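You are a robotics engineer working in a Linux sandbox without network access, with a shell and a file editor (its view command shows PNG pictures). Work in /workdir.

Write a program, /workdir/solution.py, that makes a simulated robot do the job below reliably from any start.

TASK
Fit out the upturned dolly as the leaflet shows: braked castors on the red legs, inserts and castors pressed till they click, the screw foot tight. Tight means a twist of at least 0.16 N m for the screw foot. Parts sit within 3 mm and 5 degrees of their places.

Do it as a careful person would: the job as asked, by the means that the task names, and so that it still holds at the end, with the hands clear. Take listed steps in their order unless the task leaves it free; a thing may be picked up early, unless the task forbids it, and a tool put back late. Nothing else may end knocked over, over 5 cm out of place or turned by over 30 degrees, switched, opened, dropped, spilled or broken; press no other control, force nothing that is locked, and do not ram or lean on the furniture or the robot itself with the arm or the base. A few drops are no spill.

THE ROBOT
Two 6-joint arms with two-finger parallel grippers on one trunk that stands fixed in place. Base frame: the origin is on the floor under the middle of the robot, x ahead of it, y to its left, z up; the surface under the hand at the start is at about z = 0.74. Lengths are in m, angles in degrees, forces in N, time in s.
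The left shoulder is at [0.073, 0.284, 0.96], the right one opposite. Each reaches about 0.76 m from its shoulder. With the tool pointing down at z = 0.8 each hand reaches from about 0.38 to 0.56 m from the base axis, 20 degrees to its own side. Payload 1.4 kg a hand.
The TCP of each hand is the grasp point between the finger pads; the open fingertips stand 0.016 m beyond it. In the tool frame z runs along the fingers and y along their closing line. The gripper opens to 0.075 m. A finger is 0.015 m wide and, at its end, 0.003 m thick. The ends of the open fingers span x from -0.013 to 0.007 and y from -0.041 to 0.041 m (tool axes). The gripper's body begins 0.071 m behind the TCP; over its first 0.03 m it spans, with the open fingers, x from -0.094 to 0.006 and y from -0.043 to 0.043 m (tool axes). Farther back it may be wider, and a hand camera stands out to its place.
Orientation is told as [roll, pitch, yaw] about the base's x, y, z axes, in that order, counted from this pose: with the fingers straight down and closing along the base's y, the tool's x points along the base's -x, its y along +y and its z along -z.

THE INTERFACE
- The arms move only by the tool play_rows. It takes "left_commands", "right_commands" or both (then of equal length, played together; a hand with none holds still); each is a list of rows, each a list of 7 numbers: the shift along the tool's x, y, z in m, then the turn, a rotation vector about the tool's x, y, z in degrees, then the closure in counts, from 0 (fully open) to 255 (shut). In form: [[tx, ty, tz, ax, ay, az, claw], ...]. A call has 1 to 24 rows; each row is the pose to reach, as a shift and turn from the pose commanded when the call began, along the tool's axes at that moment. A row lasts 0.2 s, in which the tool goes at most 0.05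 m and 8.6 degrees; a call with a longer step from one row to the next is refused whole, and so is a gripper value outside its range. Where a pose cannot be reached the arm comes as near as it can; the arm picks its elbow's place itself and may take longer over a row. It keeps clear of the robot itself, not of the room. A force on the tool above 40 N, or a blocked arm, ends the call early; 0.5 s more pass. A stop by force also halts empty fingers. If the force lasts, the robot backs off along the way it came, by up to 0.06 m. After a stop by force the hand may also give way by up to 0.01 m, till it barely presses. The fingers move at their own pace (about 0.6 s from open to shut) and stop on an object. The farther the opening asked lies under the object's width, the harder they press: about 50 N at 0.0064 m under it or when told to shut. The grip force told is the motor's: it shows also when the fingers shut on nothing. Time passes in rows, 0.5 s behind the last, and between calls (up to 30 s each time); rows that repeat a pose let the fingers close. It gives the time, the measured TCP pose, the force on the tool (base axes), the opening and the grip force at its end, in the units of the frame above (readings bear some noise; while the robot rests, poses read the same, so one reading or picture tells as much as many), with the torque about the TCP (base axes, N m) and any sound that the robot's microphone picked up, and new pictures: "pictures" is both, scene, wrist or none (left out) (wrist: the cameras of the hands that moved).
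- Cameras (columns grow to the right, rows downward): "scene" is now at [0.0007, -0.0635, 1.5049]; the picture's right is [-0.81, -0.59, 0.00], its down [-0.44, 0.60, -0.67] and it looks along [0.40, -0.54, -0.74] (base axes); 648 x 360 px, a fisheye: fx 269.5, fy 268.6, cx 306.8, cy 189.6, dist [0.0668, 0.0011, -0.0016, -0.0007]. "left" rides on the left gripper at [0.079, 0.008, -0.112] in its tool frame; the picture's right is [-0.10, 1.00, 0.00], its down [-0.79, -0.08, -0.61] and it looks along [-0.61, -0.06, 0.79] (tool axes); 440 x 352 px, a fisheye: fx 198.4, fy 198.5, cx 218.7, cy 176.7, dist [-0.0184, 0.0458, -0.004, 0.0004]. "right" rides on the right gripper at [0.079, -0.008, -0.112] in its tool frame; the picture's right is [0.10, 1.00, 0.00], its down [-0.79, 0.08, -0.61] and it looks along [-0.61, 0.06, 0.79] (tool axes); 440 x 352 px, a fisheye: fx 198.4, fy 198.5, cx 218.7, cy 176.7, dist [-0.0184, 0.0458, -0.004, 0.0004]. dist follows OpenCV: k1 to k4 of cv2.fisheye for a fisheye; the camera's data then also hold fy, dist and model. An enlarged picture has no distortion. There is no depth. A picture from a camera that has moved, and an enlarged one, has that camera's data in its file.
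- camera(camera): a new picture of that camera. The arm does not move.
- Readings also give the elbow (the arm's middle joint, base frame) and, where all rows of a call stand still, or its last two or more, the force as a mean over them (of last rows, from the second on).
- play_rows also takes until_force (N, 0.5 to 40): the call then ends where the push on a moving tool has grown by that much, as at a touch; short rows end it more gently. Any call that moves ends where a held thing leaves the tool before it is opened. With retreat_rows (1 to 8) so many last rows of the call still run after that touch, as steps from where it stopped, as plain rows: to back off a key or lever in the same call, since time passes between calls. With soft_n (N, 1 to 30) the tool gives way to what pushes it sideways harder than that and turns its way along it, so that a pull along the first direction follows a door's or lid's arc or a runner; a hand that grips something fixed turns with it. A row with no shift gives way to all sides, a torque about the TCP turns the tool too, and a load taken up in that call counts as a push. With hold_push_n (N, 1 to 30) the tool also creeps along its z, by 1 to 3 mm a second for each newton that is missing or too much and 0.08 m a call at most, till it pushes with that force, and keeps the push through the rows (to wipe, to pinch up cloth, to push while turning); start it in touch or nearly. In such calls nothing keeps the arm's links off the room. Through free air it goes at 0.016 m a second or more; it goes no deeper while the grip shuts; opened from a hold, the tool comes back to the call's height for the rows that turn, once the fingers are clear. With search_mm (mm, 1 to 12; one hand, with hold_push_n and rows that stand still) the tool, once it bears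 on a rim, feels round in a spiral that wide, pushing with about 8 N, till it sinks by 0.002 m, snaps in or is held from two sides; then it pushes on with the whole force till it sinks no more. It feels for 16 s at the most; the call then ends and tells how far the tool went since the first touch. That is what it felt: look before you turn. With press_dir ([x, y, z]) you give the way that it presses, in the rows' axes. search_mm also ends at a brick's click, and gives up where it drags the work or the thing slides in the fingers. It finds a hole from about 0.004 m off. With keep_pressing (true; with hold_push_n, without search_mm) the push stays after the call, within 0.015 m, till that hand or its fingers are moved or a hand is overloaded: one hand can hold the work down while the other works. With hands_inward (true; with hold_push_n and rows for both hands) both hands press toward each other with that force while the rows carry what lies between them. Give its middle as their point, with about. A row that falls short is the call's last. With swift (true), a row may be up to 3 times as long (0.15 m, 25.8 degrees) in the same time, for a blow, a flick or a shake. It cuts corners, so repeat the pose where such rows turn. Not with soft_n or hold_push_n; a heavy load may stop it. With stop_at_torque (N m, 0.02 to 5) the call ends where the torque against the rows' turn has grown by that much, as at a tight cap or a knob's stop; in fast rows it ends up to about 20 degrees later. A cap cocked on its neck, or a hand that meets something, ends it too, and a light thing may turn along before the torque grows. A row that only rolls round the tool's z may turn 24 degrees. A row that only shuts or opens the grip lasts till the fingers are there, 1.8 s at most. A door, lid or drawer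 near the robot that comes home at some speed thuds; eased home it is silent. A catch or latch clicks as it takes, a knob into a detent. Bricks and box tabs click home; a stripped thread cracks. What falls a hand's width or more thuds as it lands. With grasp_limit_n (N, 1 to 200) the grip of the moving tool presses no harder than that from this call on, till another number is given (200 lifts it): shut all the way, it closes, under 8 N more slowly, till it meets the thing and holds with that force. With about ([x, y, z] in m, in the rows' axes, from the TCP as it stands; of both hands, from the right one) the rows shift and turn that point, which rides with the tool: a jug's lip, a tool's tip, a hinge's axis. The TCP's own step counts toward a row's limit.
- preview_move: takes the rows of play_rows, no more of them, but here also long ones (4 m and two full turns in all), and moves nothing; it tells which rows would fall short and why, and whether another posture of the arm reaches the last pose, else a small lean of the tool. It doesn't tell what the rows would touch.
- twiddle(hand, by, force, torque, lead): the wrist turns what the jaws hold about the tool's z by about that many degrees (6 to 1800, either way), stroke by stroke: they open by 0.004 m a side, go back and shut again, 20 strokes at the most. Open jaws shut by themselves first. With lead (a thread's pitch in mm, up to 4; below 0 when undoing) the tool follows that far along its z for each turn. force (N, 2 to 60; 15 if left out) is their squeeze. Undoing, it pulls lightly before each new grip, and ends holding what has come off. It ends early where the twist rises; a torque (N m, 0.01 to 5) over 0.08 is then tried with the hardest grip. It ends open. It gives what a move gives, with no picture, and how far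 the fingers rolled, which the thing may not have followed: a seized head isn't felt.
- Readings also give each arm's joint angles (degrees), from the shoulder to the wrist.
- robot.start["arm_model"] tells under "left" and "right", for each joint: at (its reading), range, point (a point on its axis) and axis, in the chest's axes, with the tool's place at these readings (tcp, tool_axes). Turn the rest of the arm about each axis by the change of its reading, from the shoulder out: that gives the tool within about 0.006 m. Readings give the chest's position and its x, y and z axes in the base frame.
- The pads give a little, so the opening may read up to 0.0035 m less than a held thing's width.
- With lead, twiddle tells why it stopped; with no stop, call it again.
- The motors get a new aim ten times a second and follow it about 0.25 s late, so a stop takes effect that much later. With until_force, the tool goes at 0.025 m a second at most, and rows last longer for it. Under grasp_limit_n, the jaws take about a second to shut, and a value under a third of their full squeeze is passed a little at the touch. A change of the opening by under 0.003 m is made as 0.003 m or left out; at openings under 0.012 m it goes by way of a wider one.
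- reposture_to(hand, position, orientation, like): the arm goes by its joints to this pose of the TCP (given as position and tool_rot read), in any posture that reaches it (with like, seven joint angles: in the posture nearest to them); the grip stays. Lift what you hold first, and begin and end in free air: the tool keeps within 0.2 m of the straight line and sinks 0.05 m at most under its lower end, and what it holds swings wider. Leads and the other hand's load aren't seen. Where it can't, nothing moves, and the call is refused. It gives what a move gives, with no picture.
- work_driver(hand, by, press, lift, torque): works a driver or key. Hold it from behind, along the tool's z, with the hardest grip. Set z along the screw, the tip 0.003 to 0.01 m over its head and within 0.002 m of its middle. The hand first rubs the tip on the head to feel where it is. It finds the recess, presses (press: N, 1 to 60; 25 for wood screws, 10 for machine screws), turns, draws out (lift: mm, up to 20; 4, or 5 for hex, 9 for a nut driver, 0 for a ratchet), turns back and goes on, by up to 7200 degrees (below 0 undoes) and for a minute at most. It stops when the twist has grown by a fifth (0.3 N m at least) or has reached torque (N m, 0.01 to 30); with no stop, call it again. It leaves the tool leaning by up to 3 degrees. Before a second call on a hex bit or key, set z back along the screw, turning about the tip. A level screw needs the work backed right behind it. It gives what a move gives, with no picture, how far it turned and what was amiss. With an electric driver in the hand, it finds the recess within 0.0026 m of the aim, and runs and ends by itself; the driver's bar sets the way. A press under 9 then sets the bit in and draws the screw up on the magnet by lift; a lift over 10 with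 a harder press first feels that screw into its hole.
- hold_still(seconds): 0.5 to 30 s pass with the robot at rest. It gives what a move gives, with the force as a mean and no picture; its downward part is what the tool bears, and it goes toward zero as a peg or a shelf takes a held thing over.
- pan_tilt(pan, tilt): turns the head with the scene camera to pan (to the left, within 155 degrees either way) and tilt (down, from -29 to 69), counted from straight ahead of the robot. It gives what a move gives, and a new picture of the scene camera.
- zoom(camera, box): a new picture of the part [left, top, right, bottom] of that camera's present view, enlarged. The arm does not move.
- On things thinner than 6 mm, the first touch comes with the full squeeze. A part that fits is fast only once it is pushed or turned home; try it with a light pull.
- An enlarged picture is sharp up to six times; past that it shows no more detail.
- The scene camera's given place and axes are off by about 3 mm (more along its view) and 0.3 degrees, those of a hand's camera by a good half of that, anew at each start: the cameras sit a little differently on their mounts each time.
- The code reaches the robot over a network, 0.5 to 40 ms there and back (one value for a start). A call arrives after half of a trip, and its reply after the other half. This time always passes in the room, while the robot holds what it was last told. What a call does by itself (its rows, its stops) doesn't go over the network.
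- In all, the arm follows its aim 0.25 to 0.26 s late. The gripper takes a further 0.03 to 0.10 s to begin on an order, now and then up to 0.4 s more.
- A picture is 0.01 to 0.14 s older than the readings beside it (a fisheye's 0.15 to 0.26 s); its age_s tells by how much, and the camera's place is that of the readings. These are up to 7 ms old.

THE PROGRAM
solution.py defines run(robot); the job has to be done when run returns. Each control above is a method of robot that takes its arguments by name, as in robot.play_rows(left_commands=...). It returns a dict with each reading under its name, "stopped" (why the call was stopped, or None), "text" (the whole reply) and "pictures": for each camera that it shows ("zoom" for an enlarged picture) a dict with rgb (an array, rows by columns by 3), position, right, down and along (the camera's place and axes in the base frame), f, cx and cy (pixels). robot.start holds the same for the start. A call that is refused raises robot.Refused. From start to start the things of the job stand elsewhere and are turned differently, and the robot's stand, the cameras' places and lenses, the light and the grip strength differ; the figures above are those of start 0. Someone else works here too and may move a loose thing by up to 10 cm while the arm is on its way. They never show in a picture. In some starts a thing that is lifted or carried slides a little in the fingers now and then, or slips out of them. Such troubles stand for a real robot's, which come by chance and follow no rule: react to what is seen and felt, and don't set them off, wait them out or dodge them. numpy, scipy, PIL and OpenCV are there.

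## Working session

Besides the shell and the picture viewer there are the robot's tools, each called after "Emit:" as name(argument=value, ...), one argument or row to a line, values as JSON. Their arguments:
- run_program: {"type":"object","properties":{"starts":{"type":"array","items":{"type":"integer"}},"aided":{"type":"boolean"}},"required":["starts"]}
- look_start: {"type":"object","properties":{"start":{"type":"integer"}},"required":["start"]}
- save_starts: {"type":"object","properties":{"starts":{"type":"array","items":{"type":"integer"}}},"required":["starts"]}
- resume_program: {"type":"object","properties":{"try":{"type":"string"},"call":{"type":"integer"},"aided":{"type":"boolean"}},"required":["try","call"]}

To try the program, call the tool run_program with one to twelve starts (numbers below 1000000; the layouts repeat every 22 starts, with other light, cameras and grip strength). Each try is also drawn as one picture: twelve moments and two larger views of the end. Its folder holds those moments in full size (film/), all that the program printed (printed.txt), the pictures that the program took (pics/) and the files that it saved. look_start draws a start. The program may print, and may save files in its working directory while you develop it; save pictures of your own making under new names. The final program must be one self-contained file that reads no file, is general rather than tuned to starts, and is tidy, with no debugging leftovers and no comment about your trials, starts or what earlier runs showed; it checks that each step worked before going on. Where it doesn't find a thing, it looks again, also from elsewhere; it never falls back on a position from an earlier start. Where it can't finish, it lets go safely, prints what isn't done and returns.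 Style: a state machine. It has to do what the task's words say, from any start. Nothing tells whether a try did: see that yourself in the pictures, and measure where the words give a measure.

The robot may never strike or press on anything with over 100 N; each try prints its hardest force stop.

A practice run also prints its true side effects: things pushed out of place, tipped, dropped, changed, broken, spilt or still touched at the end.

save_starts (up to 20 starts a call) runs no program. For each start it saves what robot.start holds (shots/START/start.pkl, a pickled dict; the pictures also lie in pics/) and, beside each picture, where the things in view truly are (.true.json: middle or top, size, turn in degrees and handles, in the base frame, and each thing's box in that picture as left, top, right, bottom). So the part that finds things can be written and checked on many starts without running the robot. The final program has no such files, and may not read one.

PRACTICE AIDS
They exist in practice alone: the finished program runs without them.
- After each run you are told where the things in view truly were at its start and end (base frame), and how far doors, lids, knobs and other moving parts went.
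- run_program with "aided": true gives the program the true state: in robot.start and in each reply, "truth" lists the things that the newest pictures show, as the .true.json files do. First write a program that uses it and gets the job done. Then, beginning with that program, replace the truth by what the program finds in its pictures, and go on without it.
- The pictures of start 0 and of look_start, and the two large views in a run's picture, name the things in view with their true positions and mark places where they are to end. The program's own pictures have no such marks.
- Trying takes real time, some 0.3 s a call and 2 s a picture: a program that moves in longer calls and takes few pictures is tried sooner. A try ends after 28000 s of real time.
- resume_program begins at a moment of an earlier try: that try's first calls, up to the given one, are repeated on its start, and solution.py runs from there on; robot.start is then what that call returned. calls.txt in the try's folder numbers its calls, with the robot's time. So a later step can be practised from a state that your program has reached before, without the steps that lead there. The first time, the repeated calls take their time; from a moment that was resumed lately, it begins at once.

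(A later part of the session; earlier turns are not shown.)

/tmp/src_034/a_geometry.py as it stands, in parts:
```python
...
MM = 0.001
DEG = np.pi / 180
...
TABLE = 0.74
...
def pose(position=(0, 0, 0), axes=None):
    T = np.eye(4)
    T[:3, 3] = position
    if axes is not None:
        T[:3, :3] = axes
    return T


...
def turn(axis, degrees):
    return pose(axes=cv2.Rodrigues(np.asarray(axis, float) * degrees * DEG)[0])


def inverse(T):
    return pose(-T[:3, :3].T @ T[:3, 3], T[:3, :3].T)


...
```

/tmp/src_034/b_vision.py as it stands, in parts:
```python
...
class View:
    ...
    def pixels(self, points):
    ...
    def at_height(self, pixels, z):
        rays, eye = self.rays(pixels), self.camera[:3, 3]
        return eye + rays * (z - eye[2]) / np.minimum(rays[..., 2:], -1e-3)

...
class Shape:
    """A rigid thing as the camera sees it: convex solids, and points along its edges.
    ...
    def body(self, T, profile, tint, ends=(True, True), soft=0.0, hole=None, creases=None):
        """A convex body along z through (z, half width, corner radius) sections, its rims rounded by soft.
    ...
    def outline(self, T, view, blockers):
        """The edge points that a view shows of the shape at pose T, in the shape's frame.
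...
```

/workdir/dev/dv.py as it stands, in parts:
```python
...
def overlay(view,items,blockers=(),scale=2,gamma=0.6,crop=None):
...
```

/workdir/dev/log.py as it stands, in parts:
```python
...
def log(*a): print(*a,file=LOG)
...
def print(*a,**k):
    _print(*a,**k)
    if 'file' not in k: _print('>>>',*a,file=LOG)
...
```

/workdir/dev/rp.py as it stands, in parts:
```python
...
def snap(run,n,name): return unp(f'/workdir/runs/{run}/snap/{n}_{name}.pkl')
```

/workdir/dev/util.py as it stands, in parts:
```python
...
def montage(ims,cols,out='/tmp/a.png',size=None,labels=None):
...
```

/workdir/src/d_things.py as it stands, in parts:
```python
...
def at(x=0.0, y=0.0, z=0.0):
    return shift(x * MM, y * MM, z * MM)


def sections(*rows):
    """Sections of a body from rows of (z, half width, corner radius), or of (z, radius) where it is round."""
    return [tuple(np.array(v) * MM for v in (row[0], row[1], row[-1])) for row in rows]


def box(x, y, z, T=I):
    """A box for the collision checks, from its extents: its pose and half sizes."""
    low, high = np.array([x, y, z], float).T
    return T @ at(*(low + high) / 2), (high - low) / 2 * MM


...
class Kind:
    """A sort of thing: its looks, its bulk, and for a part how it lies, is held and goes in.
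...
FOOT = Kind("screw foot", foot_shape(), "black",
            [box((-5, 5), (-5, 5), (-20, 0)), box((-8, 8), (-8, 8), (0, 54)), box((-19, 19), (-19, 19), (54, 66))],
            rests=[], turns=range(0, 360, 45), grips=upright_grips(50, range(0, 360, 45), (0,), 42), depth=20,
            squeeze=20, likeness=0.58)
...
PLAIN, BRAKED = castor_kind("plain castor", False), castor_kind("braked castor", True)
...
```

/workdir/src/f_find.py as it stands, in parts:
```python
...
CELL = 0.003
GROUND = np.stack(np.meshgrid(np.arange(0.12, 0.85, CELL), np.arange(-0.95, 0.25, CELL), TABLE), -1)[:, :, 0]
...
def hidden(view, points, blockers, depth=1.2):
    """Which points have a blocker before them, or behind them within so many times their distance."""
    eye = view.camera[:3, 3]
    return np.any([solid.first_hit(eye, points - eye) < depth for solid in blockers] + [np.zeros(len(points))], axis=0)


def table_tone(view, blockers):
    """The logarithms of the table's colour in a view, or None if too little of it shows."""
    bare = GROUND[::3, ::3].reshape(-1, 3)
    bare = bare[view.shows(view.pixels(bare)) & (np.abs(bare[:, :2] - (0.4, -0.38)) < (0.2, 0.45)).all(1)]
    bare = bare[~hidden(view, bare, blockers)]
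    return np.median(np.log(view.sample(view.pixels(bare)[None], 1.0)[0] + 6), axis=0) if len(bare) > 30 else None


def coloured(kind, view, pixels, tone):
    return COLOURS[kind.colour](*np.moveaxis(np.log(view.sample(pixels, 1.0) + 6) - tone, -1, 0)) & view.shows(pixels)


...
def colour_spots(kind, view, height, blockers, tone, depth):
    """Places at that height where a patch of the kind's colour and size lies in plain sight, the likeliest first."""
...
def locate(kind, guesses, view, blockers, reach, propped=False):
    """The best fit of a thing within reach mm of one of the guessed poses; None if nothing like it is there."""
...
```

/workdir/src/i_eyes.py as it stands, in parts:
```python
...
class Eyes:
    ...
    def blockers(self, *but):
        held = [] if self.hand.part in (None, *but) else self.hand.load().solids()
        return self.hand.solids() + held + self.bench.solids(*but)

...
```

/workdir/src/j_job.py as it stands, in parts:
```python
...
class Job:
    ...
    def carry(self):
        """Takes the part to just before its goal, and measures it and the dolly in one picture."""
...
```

View /tmp/a.png

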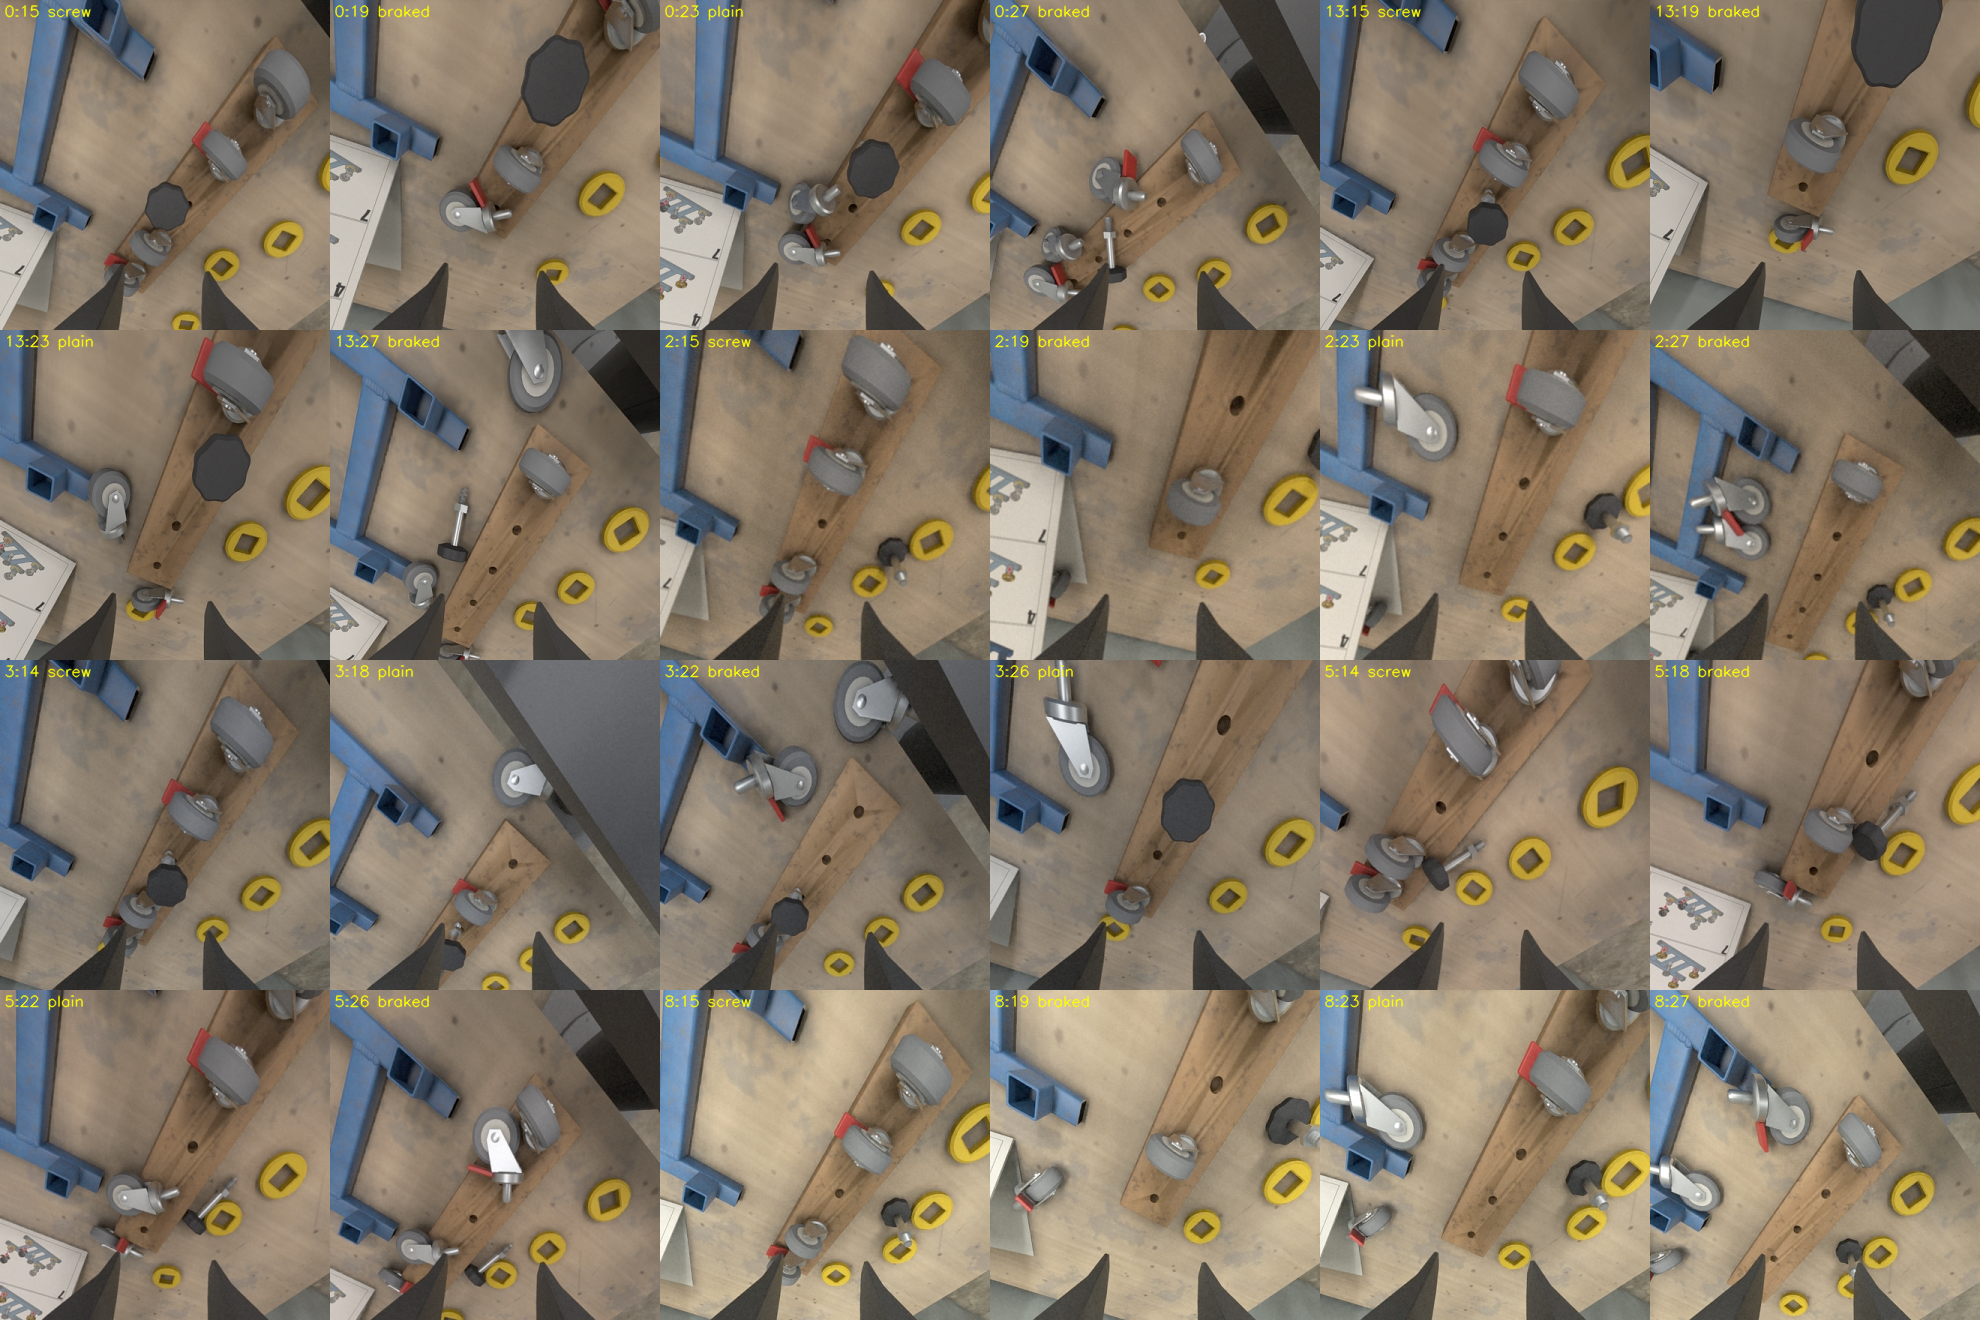

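```bash
cd /workdir/dev; cat > f1.py <<'EOF'
from rp import *
import re
WHEEL=Kind('wheel',Shape(1.5*MM).body(I,sections((-9,22),(-6,25),(6,25),(9,22)),'grey'),'grey',[box((-22,22),(-22,22),(-9,9))])
for side in(0,180): WHEEL.shape.body(turn(X,side),sections((8,15.2),(9.3,15.2)),'light',ends=(False,True),creases={1:'light'})
KNOB=Kind('knob',Shape(1.5*MM).body(I,sections((-6,20),(6,20)),'black'),'black',[box((-19,19),(-19,19),(-6,6))])
HEADS={PLAIN:(WHEEL,at(14.3,0,42)@turn(X,90)),BRAKED:(WHEEL,at(14.3,0,42)@turn(X,90)),FOOT:(KNOB,at(z=60))}
def tumbled(kind,view,place,blockers):
    head,H=HEADS[kind]
    g=[pose(view.at_height(view.pixels(place),TABLE+h))@turn(Z,yaw)@turn(Y,tilt) for h in(.015,.04,.07) for tilt in range(0,91,18) for yaw in np.arange(0,360 if tilt<90 else 180,18/max(np.sin(tilt*DEG),.05))]
    f=locate(head,g,view,blockers,16,True)
    if f is None: return None,None
    gs=[f.T@turn(X,side)@turn(Z,spin)@inverse(H) for side in(0,180) for spin in range(0,360//len(kind.turns),12)]
    return f,locate(kind,gs,view,blockers,4,True)
def cases():
    for f in sorted(glob.glob('/workdir/runs/041_*/log.txt')):
        run=f.split('/')[-2]
        for l in open(f):
            if l.startswith('FALL'): yield run,int(l.split()[-1])
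if __name__=='__main__':
  ims=[];labs=[]
  for run,n in list(cases())[int(sys.argv[1]):int(sys.argv[2])]:
    J,(kind,v)=snap(run,n,'fall'); bl=J.eyes.blockers(); tone=table_tone(v,bl); t=time.time()
    if tone is None: print(run,n,'no tone'); continue
    spots=colour_spots(kind,v,TABLE+.025,bl,tone,.8)[:5]; out=[]; items=[]
    for p in spots:
        h,f=tumbled(kind,v,p,bl)
        out.append('%s|%s'%(h and '%.2f'%h.share,f and '%d/%.2f'%(f.found,f.share)))
        if f and f.share>.45: items.append((kind.shape,f.T))
        elif h and h.share>.5: items.append((HEADS[kind][0].shape,h.T))
    print(run[9:],n,kind.name,out,'%.0fs'%(time.time()-t),flush=True)
    im=overlay(v,items,bl,scale=1,gamma=.7)
    for p in spots: cv2.circle(im,tuple(np.int32(v.pixels(p))),5,(255,0,0),1)
    ims.append(im); labs.append('%s:%d'%(run[9:],n))
  if os.path.exists(sys.argv[3]): os.remove(sys.argv[3])
  montage(ims,4,size=480,labels=labs,out=sys.argv[3]) if 'out' in montage.__code__.co_varnames else montage(ims,4,size=480,labels=labs)
EOF
grep -n "def montage" -A12 util.py; python f1.py 0 16 /tmp/a.png
```

```text
34:def montage(ims,cols,out='/tmp/a.png',size=None,labels=None):
35-    ims=[np.array(Image.open(i).convert('RGB')) if isinstance(i,str) else i for i in ims]
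36-    if size: ims=[cv2.resize(i,(size,int(i.shape[0]*size/i.shape[1])),interpolation=cv2.INTER_AREA if size<i.shape[1] else cv2.INTER_CUBIC) for i in ims]
37-    h=max(i.shape[0] for i in ims); w=max(i.shape[1] for i in ims); rows=(len(ims)+cols-1)//cols
38-    W=np.zeros((rows*h,cols*w,3),np.uint8)
39-    for k,i in enumerate(ims):
40-        i=i.copy()
41-        if labels: cv2.putText(i,str(labels[k]),(4,16),0,0.5,(255,255,0),1,cv2.LINE_AA)
42-        W[(k//cols)*h:(k//cols)*h+i.shape[0],(k%cols)*w:(k%cols)*w+i.shape[1]]=i
43-    Image.fromarray(W).save(out)
44-def plot(series,out='/tmp/a.png',cols=3,size=400):
45-    """series: list of (title,[(x,y,colour),...],(x0,x1,y0,y1))"""
46-    ims=[]
0 15 screw foot ['0.57|106/0.67', '0.54|None', '0.72|None', '0.75|39/0.48', '0.76|34/0.63'] 21s
0 16 screw foot ['0.59|119/0.80', '0.69|36/0.64', '0.59|30/0.38', '0.85|68/0.64', '0.95|71/0.76'] 14s
0 19 braked castor ['0.42|85/0.43', '0.46|76/0.37', '0.77|272/0.73', '0.78|73/0.50', '0.69|52/0.71'] 19s
0 20 braked castor ['0.38|None', '0.41|90/0.37', '0.42|91/0.42', '0.43|88/0.39', 'None|None'] 26s
0 23 plain castor ['0.38|71/0.39', '0.78|246/0.73', '0.49|78/0.52', '0.57|102/0.53'] 23s
0 24 plain castor ['0.38|None', '0.43|87/0.40', '0.56|125/0.53', '0.41|77/0.36', '0.78|232/0.71'] 26s
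0 27 braked castor ['0.76|238/0.77', '0.76|261/0.73', '0.57|169/0.43', '0.79|131/0.41'] 16s
0 28 braked castor ['0.72|231/0.70', '0.56|151/0.45', '0.56|100/0.34', '0.97|71/0.66', '0.50|159/0.41'] 22s
13 15 screw foot ['0.79|92/0.69', '0.95|96/0.90', '0.91|46/0.72', '0.86|78/0.79'] 10s
13 16 screw foot ['0.68|103/0.76', '0.50|None', '0.75|74/0.60', '0.57|40/0.34', '0.55|33/0.36'] 17s
13 19 braked castor ['0.38|78/0.35', '0.41|87/0.40', '0.41|79/0.33', '0.41|None', '0.38|71/0.47'] 27s
13 20 braked castor ['0.44|95/0.38', '0.40|94/0.39', '0.41|91/0.40', '0.51|128/0.56', '0.60|192/0.55'] 30s
13 23 plain castor ['0.43|83/0.37', '0.68|240/0.70', '0.57|56/0.64', '0.57|143/0.64', '0.78|158/0.68'] 20s
13 24 plain castor ['0.38|73/0.33', '0.41|95/0.33', '0.63|246/0.73', '0.53|66/0.89', '0.72|144/0.67'] 22s
13 27 braked castor ['0.51|99/0.38', '0.81|201/0.91', '0.58|153/0.50', '0.55|112/0.40'] 15s
13 28 braked castor ['0.49|276/0.72', '0.66|219/0.61', '0.71|190/0.70', '0.64|90/0.37'] 17s
```

View /tmp/a.png

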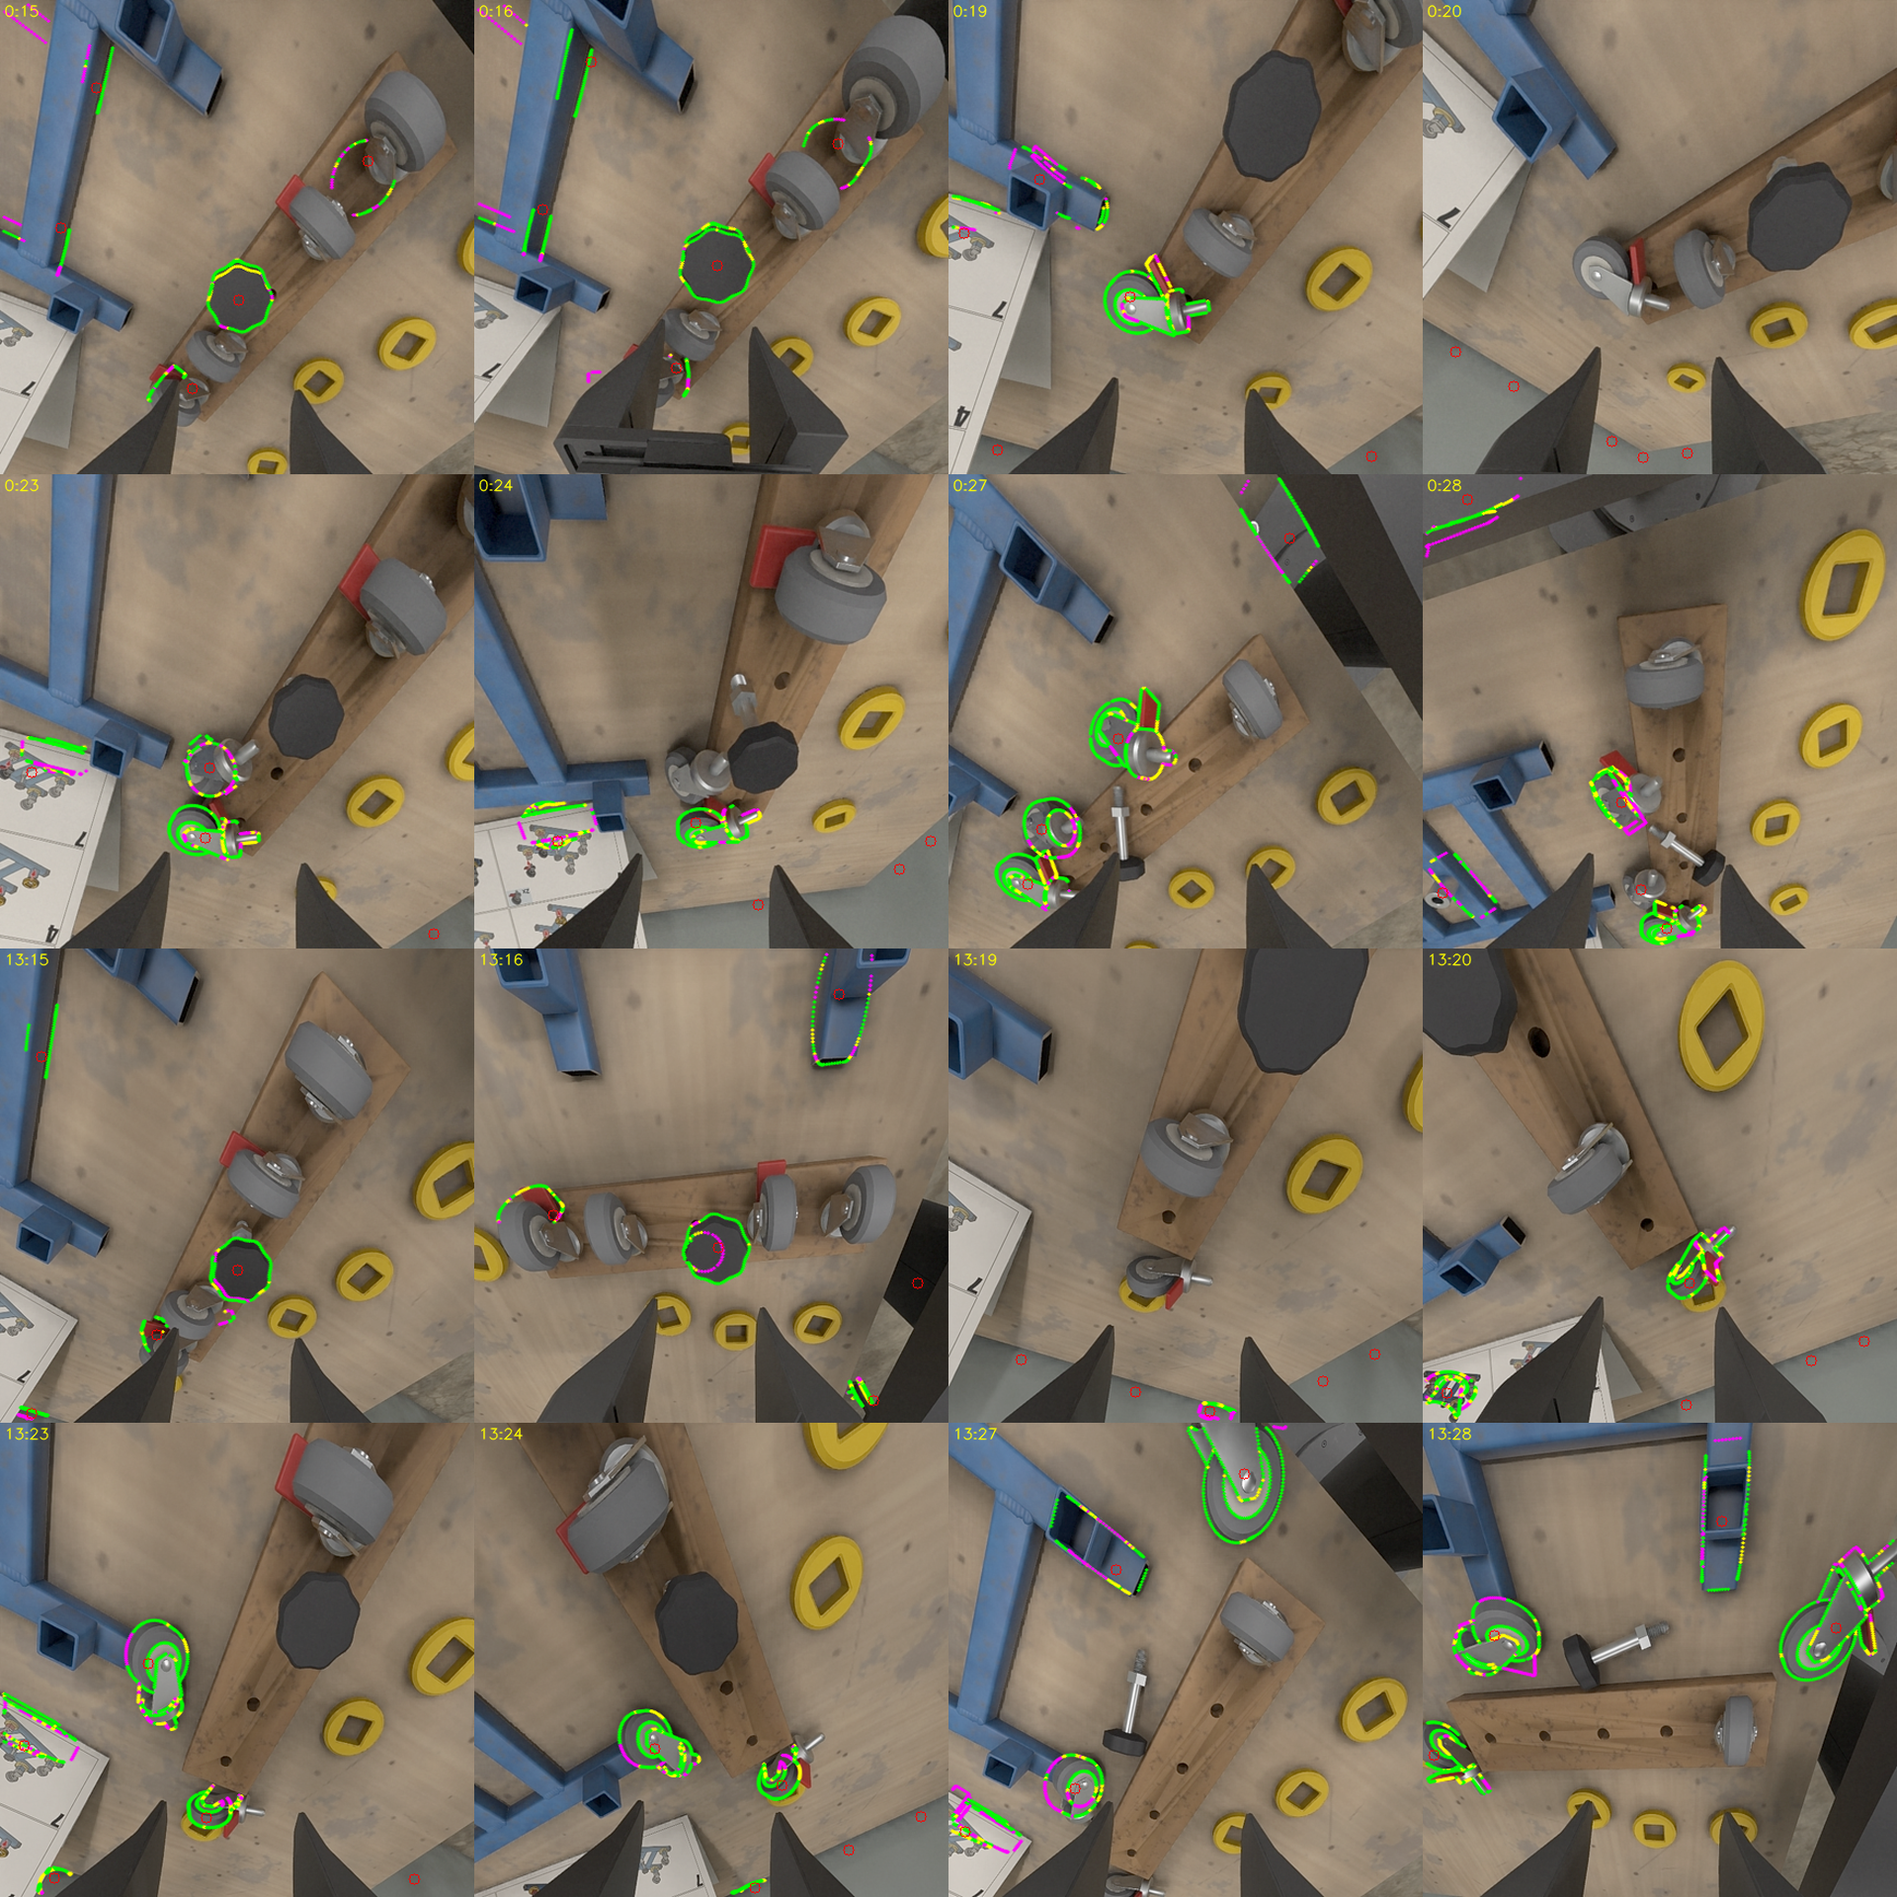

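```bash
cd /workdir/dev; cat > f2.py <<'EOF'
from f1 import *
def spots2(kind,view,height,blockers,tone):
    points = GROUND + Z * (height - TABLE)
    mask = coloured(kind, view, view.pixels(points), tone)
    _,labels,stats,_=cv2.connectedComponentsWithStats(mask.astype(np.uint8))
    mask&=stats[labels,4]*CELL**2<5*kind.radius**2
    mask[mask] = ~hidden(view, points[mask], blockers, .8)
    weight=mask.astype(np.float32); weight[mask]-=.6*hidden(view,points[mask],[b for b in blockers if b.tint!='wood'],1.2)
    size = 0.45 * .035 / CELL
    inner, outer = (cv2.GaussianBlur(weight, (0, 0), size * k, borderType=cv2.BORDER_CONSTANT) for k in (1, 2))
    worth = inner - outer
    peaks = (worth == maximum_filter(worth, int(3 * size))) & (worth > 0.04)
    return points[peaks][np.argsort(-worth[peaks])],np.sort(worth[peaks])[::-1]
if __name__=='__main__':
  ims=[];labs=[]
  for run,n in list(cases())[int(sys.argv[1]):int(sys.argv[2])]:
    J,(kind,v)=snap(run,n,'fall'); bl=J.eyes.blockers(); tone=table_tone(v,bl); t=time.time()
    if tone is None: print(run,n,'no tone'); continue
    spots,w=spots2(kind,v,TABLE+.025,bl,tone); out=[]; items=[]
    for p,ww in zip(spots[:4],w):
        h,f=tumbled(kind,v,p,bl)
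        if f: whole=f.found/len(kind.shape.outline(f.T,v,[])[0])
        if f and whole>.5:
            items.append((kind.shape,f.T)); out.append('w%.2f %.2f|%d/%.2f/%.2f up%s low %.0f'%(ww,h.share,f.found,f.share,whole,f.T[2,:3].round(2),(carry(f.T@HEADS[kind][1],0*Z)[2]-TABLE)*1e3))
        else: out.append('(%.2f %s)'%(ww,h and '%.2f'%h.share))
    print(run[9:],n,kind.name[:5],*out,'%.0fs'%(time.time()-t),flush=True)
    im=overlay(v,items,bl,scale=1,gamma=.7)
    for p in spots[:4]: cv2.circle(im,tuple(np.int32(v.pixels(p))),5,(255,0,0),1)
    ims.append(im); labs.append('%s:%d'%(run[9:],n))
  if os.path.exists(sys.argv[3]): os.remove(sys.argv[3])
  montage(ims,4,size=480,labels=labs,out=sys.argv[3])
EOF
export OMP_NUM_THREADS=1; python f2.py 16 32 /tmp/a.png > /tmp/o1 & python f2.py 32 48 /tmp/b.png > /tmp/o2; wait; cat /tmp/o1 /tmp/o2
```

```text
2 15 screw w0.37 0.84|94/0.53/0.53 up[-0.71  0.46  0.53] low 4 (0.05 0.62) w0.05 0.49|61/0.46/0.69 up[-0.86  0.4  -0.33] low 72 13s
2 16 screw w0.34 0.70|100/0.63/0.62 up[0.06 0.1  0.99] low 9 (0.07 0.50) w0.06 0.75|68/0.75/0.75 up[-0.54  0.16 -0.83] low 45 w0.06 0.82|85/0.64/0.64 up[-0.82  0.09 -0.57] low 51 19s
2 19 brake (0.42 0.49) (0.15 0.51) (0.05 0.52) 23s
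2 20 brake (0.33 0.41) (0.32 0.43) (0.08 0.52) (0.05 0.54) 26s
2 23 plain (0.27 0.38) w0.16 0.79|257/0.77/0.77 up[ 0.01 -0.97 -0.26] low 12 w0.15 0.61|212/0.66/0.65 up[-0.01  0.01  1.  ] low 20 (0.11 0.67) 16s
2 24 plain (0.36 0.38) (0.27 0.38) w0.15 0.70|264/0.75/0.75 up[-0.05 -0.97 -0.26] low 13 (0.08 0.40) 21s
2 27 brake w0.31 0.70|271/0.67/0.67 up[ 0.09 -0.8  -0.6 ] low 19 (0.25 0.69) (0.04 0.66) 15s
2 28 brake (0.36 0.46) (0.35 0.40) w0.33 0.69|258/0.65/0.65 up[ 0.09 -0.79 -0.6 ] low 20 (0.24 0.74) 21s
3 14 screw w0.43 0.80|93/0.70/0.70 up[-0.51  0.33  0.79] low 107 (0.19 None) (0.09 0.45) (0.05 None) 9s
3 15 screw w0.44 0.49|110/0.75/0.75 up[-0.01 -0.01  1.  ] low 109 (0.19 0.48) w0.07 0.77|86/0.54/0.55 up[-0.59  0.37 -0.72] low 52 w0.06 0.84|87/0.83/0.83 up[-0.61  0.4  -0.69] low 76 11s
3 18 plain (0.29 0.50) (0.26 0.44) w0.12 0.77|218/0.66/0.66 up[0.   1.   0.04] low 10 13s
3 19 plain (0.42 0.43) (0.32 None) (0.30 0.45) (0.27 0.47) 16s
3 22 brake w0.32 0.78|292/0.71/0.71 up[-0.56 -0.72 -0.41] low 23 w0.28 0.79|224/0.60/0.60 up[0.02 1.   0.03] low 11 (0.09 0.80) (0.04 None) 15s
3 23 brake w0.39 0.40|62/0.45/0.52 up[ 0.5   0.86 -0.06] low 76 w0.34 0.68|241/0.61/0.61 up[0.02 1.   0.03] low 12 w0.17 0.72|278/0.68/0.68 up[-0.55 -0.75 -0.37] low 19 21s
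3 26 plain (0.44 0.44) (0.24 0.41) w0.16 0.81|265/0.83/0.83 up[-0.14  0.99 -0.01] low 10 19s
3 27 plain w0.16 0.68|258/0.75/0.74 up[-0.12  0.99 -0.04] low 12 (0.09 0.60) 12s
5 14 screw (0.35 1.00) (0.08 None) (0.04 0.58) 12s
5 15 screw (0.31 1.00) (0.26 0.61) (0.06 0.43) w0.05 0.53|126/0.55/0.51 up[-1.    0.02 -0.06] low 93 17s
5 18 brake (0.35 0.47) w0.26 0.75|226/0.65/0.60 up[ 0.78 -0.61 -0.14] low 18 (0.09 0.57) (0.04 0.52) 31s
5 19 brake w0.29 0.74|216/0.59/0.56 up[-0.72  0.59 -0.36] low 15 (0.09 0.56) 16s
5 22 plain (0.37 None) (0.25 0.63) w0.17 0.78|276/0.82/0.78 up[-0.1  -0.99 -0.12] low 39 w0.09 0.50|92/0.56/0.56 up[-0.33 -0.57 -0.76] low 100 25s
5 23 plain w0.37 0.72|243/0.73/0.70 up[-0.11 -0.99 -0.12] low 42 w0.25 0.69|145/0.60/0.58 up[ 0.35 -0.77  0.53] low 12 w0.09 0.61|156/0.55/0.54 up[ 0.03 -0.89  0.45] low 79 (0.04 0.36) 19s
5 26 brake (0.28 0.73) (0.26 0.74) w0.20 0.76|204/0.64/0.53 up[-0.1  -0.99 -0.11] low 38 w0.14 0.76|279/0.78/0.75 up[-0.07  1.   -0.06] low 41 16s
5 27 brake w0.32 0.66|91/0.62/0.61 up[-0.47 -0.79 -0.39] low 64 (0.31 0.72) w0.21 0.77|251/0.68/0.65 up[-0.1  -0.99 -0.11] low 38 w0.15 0.76|262/0.74/0.72 up[-0.09  0.99 -0.05] low 40 15s
8 15 screw (0.38 0.82) w0.14 0.51|79/0.74/0.73 up[-0.38  0.3  -0.87] low 64 (0.10 0.42) (0.08 None) 10s
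8 16 screw w0.35 0.76|77/0.80/0.80 up[-0.28  0.19  0.94] low 15 (0.31 0.44) (0.18 0.41) w0.07 0.88|68/0.88/0.86 up[-0.62  0.39 -0.68] low 75 12s
8 19 brake (0.40 0.41) (0.39 0.44) (0.38 0.39) w0.29 0.68|182/0.54/0.54 up[-0.51  0.02  0.86] low 61 31s
8 20 brake (0.44 0.45) (0.13 0.80) (0.05 0.59) 24s
8 23 plain (0.43 0.41) (0.38 0.41) w0.27 0.74|182/0.65/0.65 up[0.96 0.08 0.25] low 31 w0.16 0.68|233/0.71/0.69 up[ 0.08 -0.96 -0.28] low 10 28s
8 24 plain (0.30 0.44) w0.27 0.70|205/0.76/0.72 up[ 0.98 -0.01 -0.19] low 24 (0.04 0.36) 21s
8 27 brake w0.35 0.81|272/0.66/0.66 up[-0.31 -0.8  -0.52] low 21 (0.28 0.70) w0.28 0.73|137/0.85/0.85 up[ 0.99  0.09 -0.08] low 66 w0.18 0.72|293/0.83/0.76 up[-0.1  -0.96 -0.27] low 11 14s
8 28 brake (0.40 0.41) w0.35 0.75|252/0.65/0.64 up[-0.31 -0.81 -0.5 ] low 20 (0.35 0.47) (0.30 0.71) 14s
```

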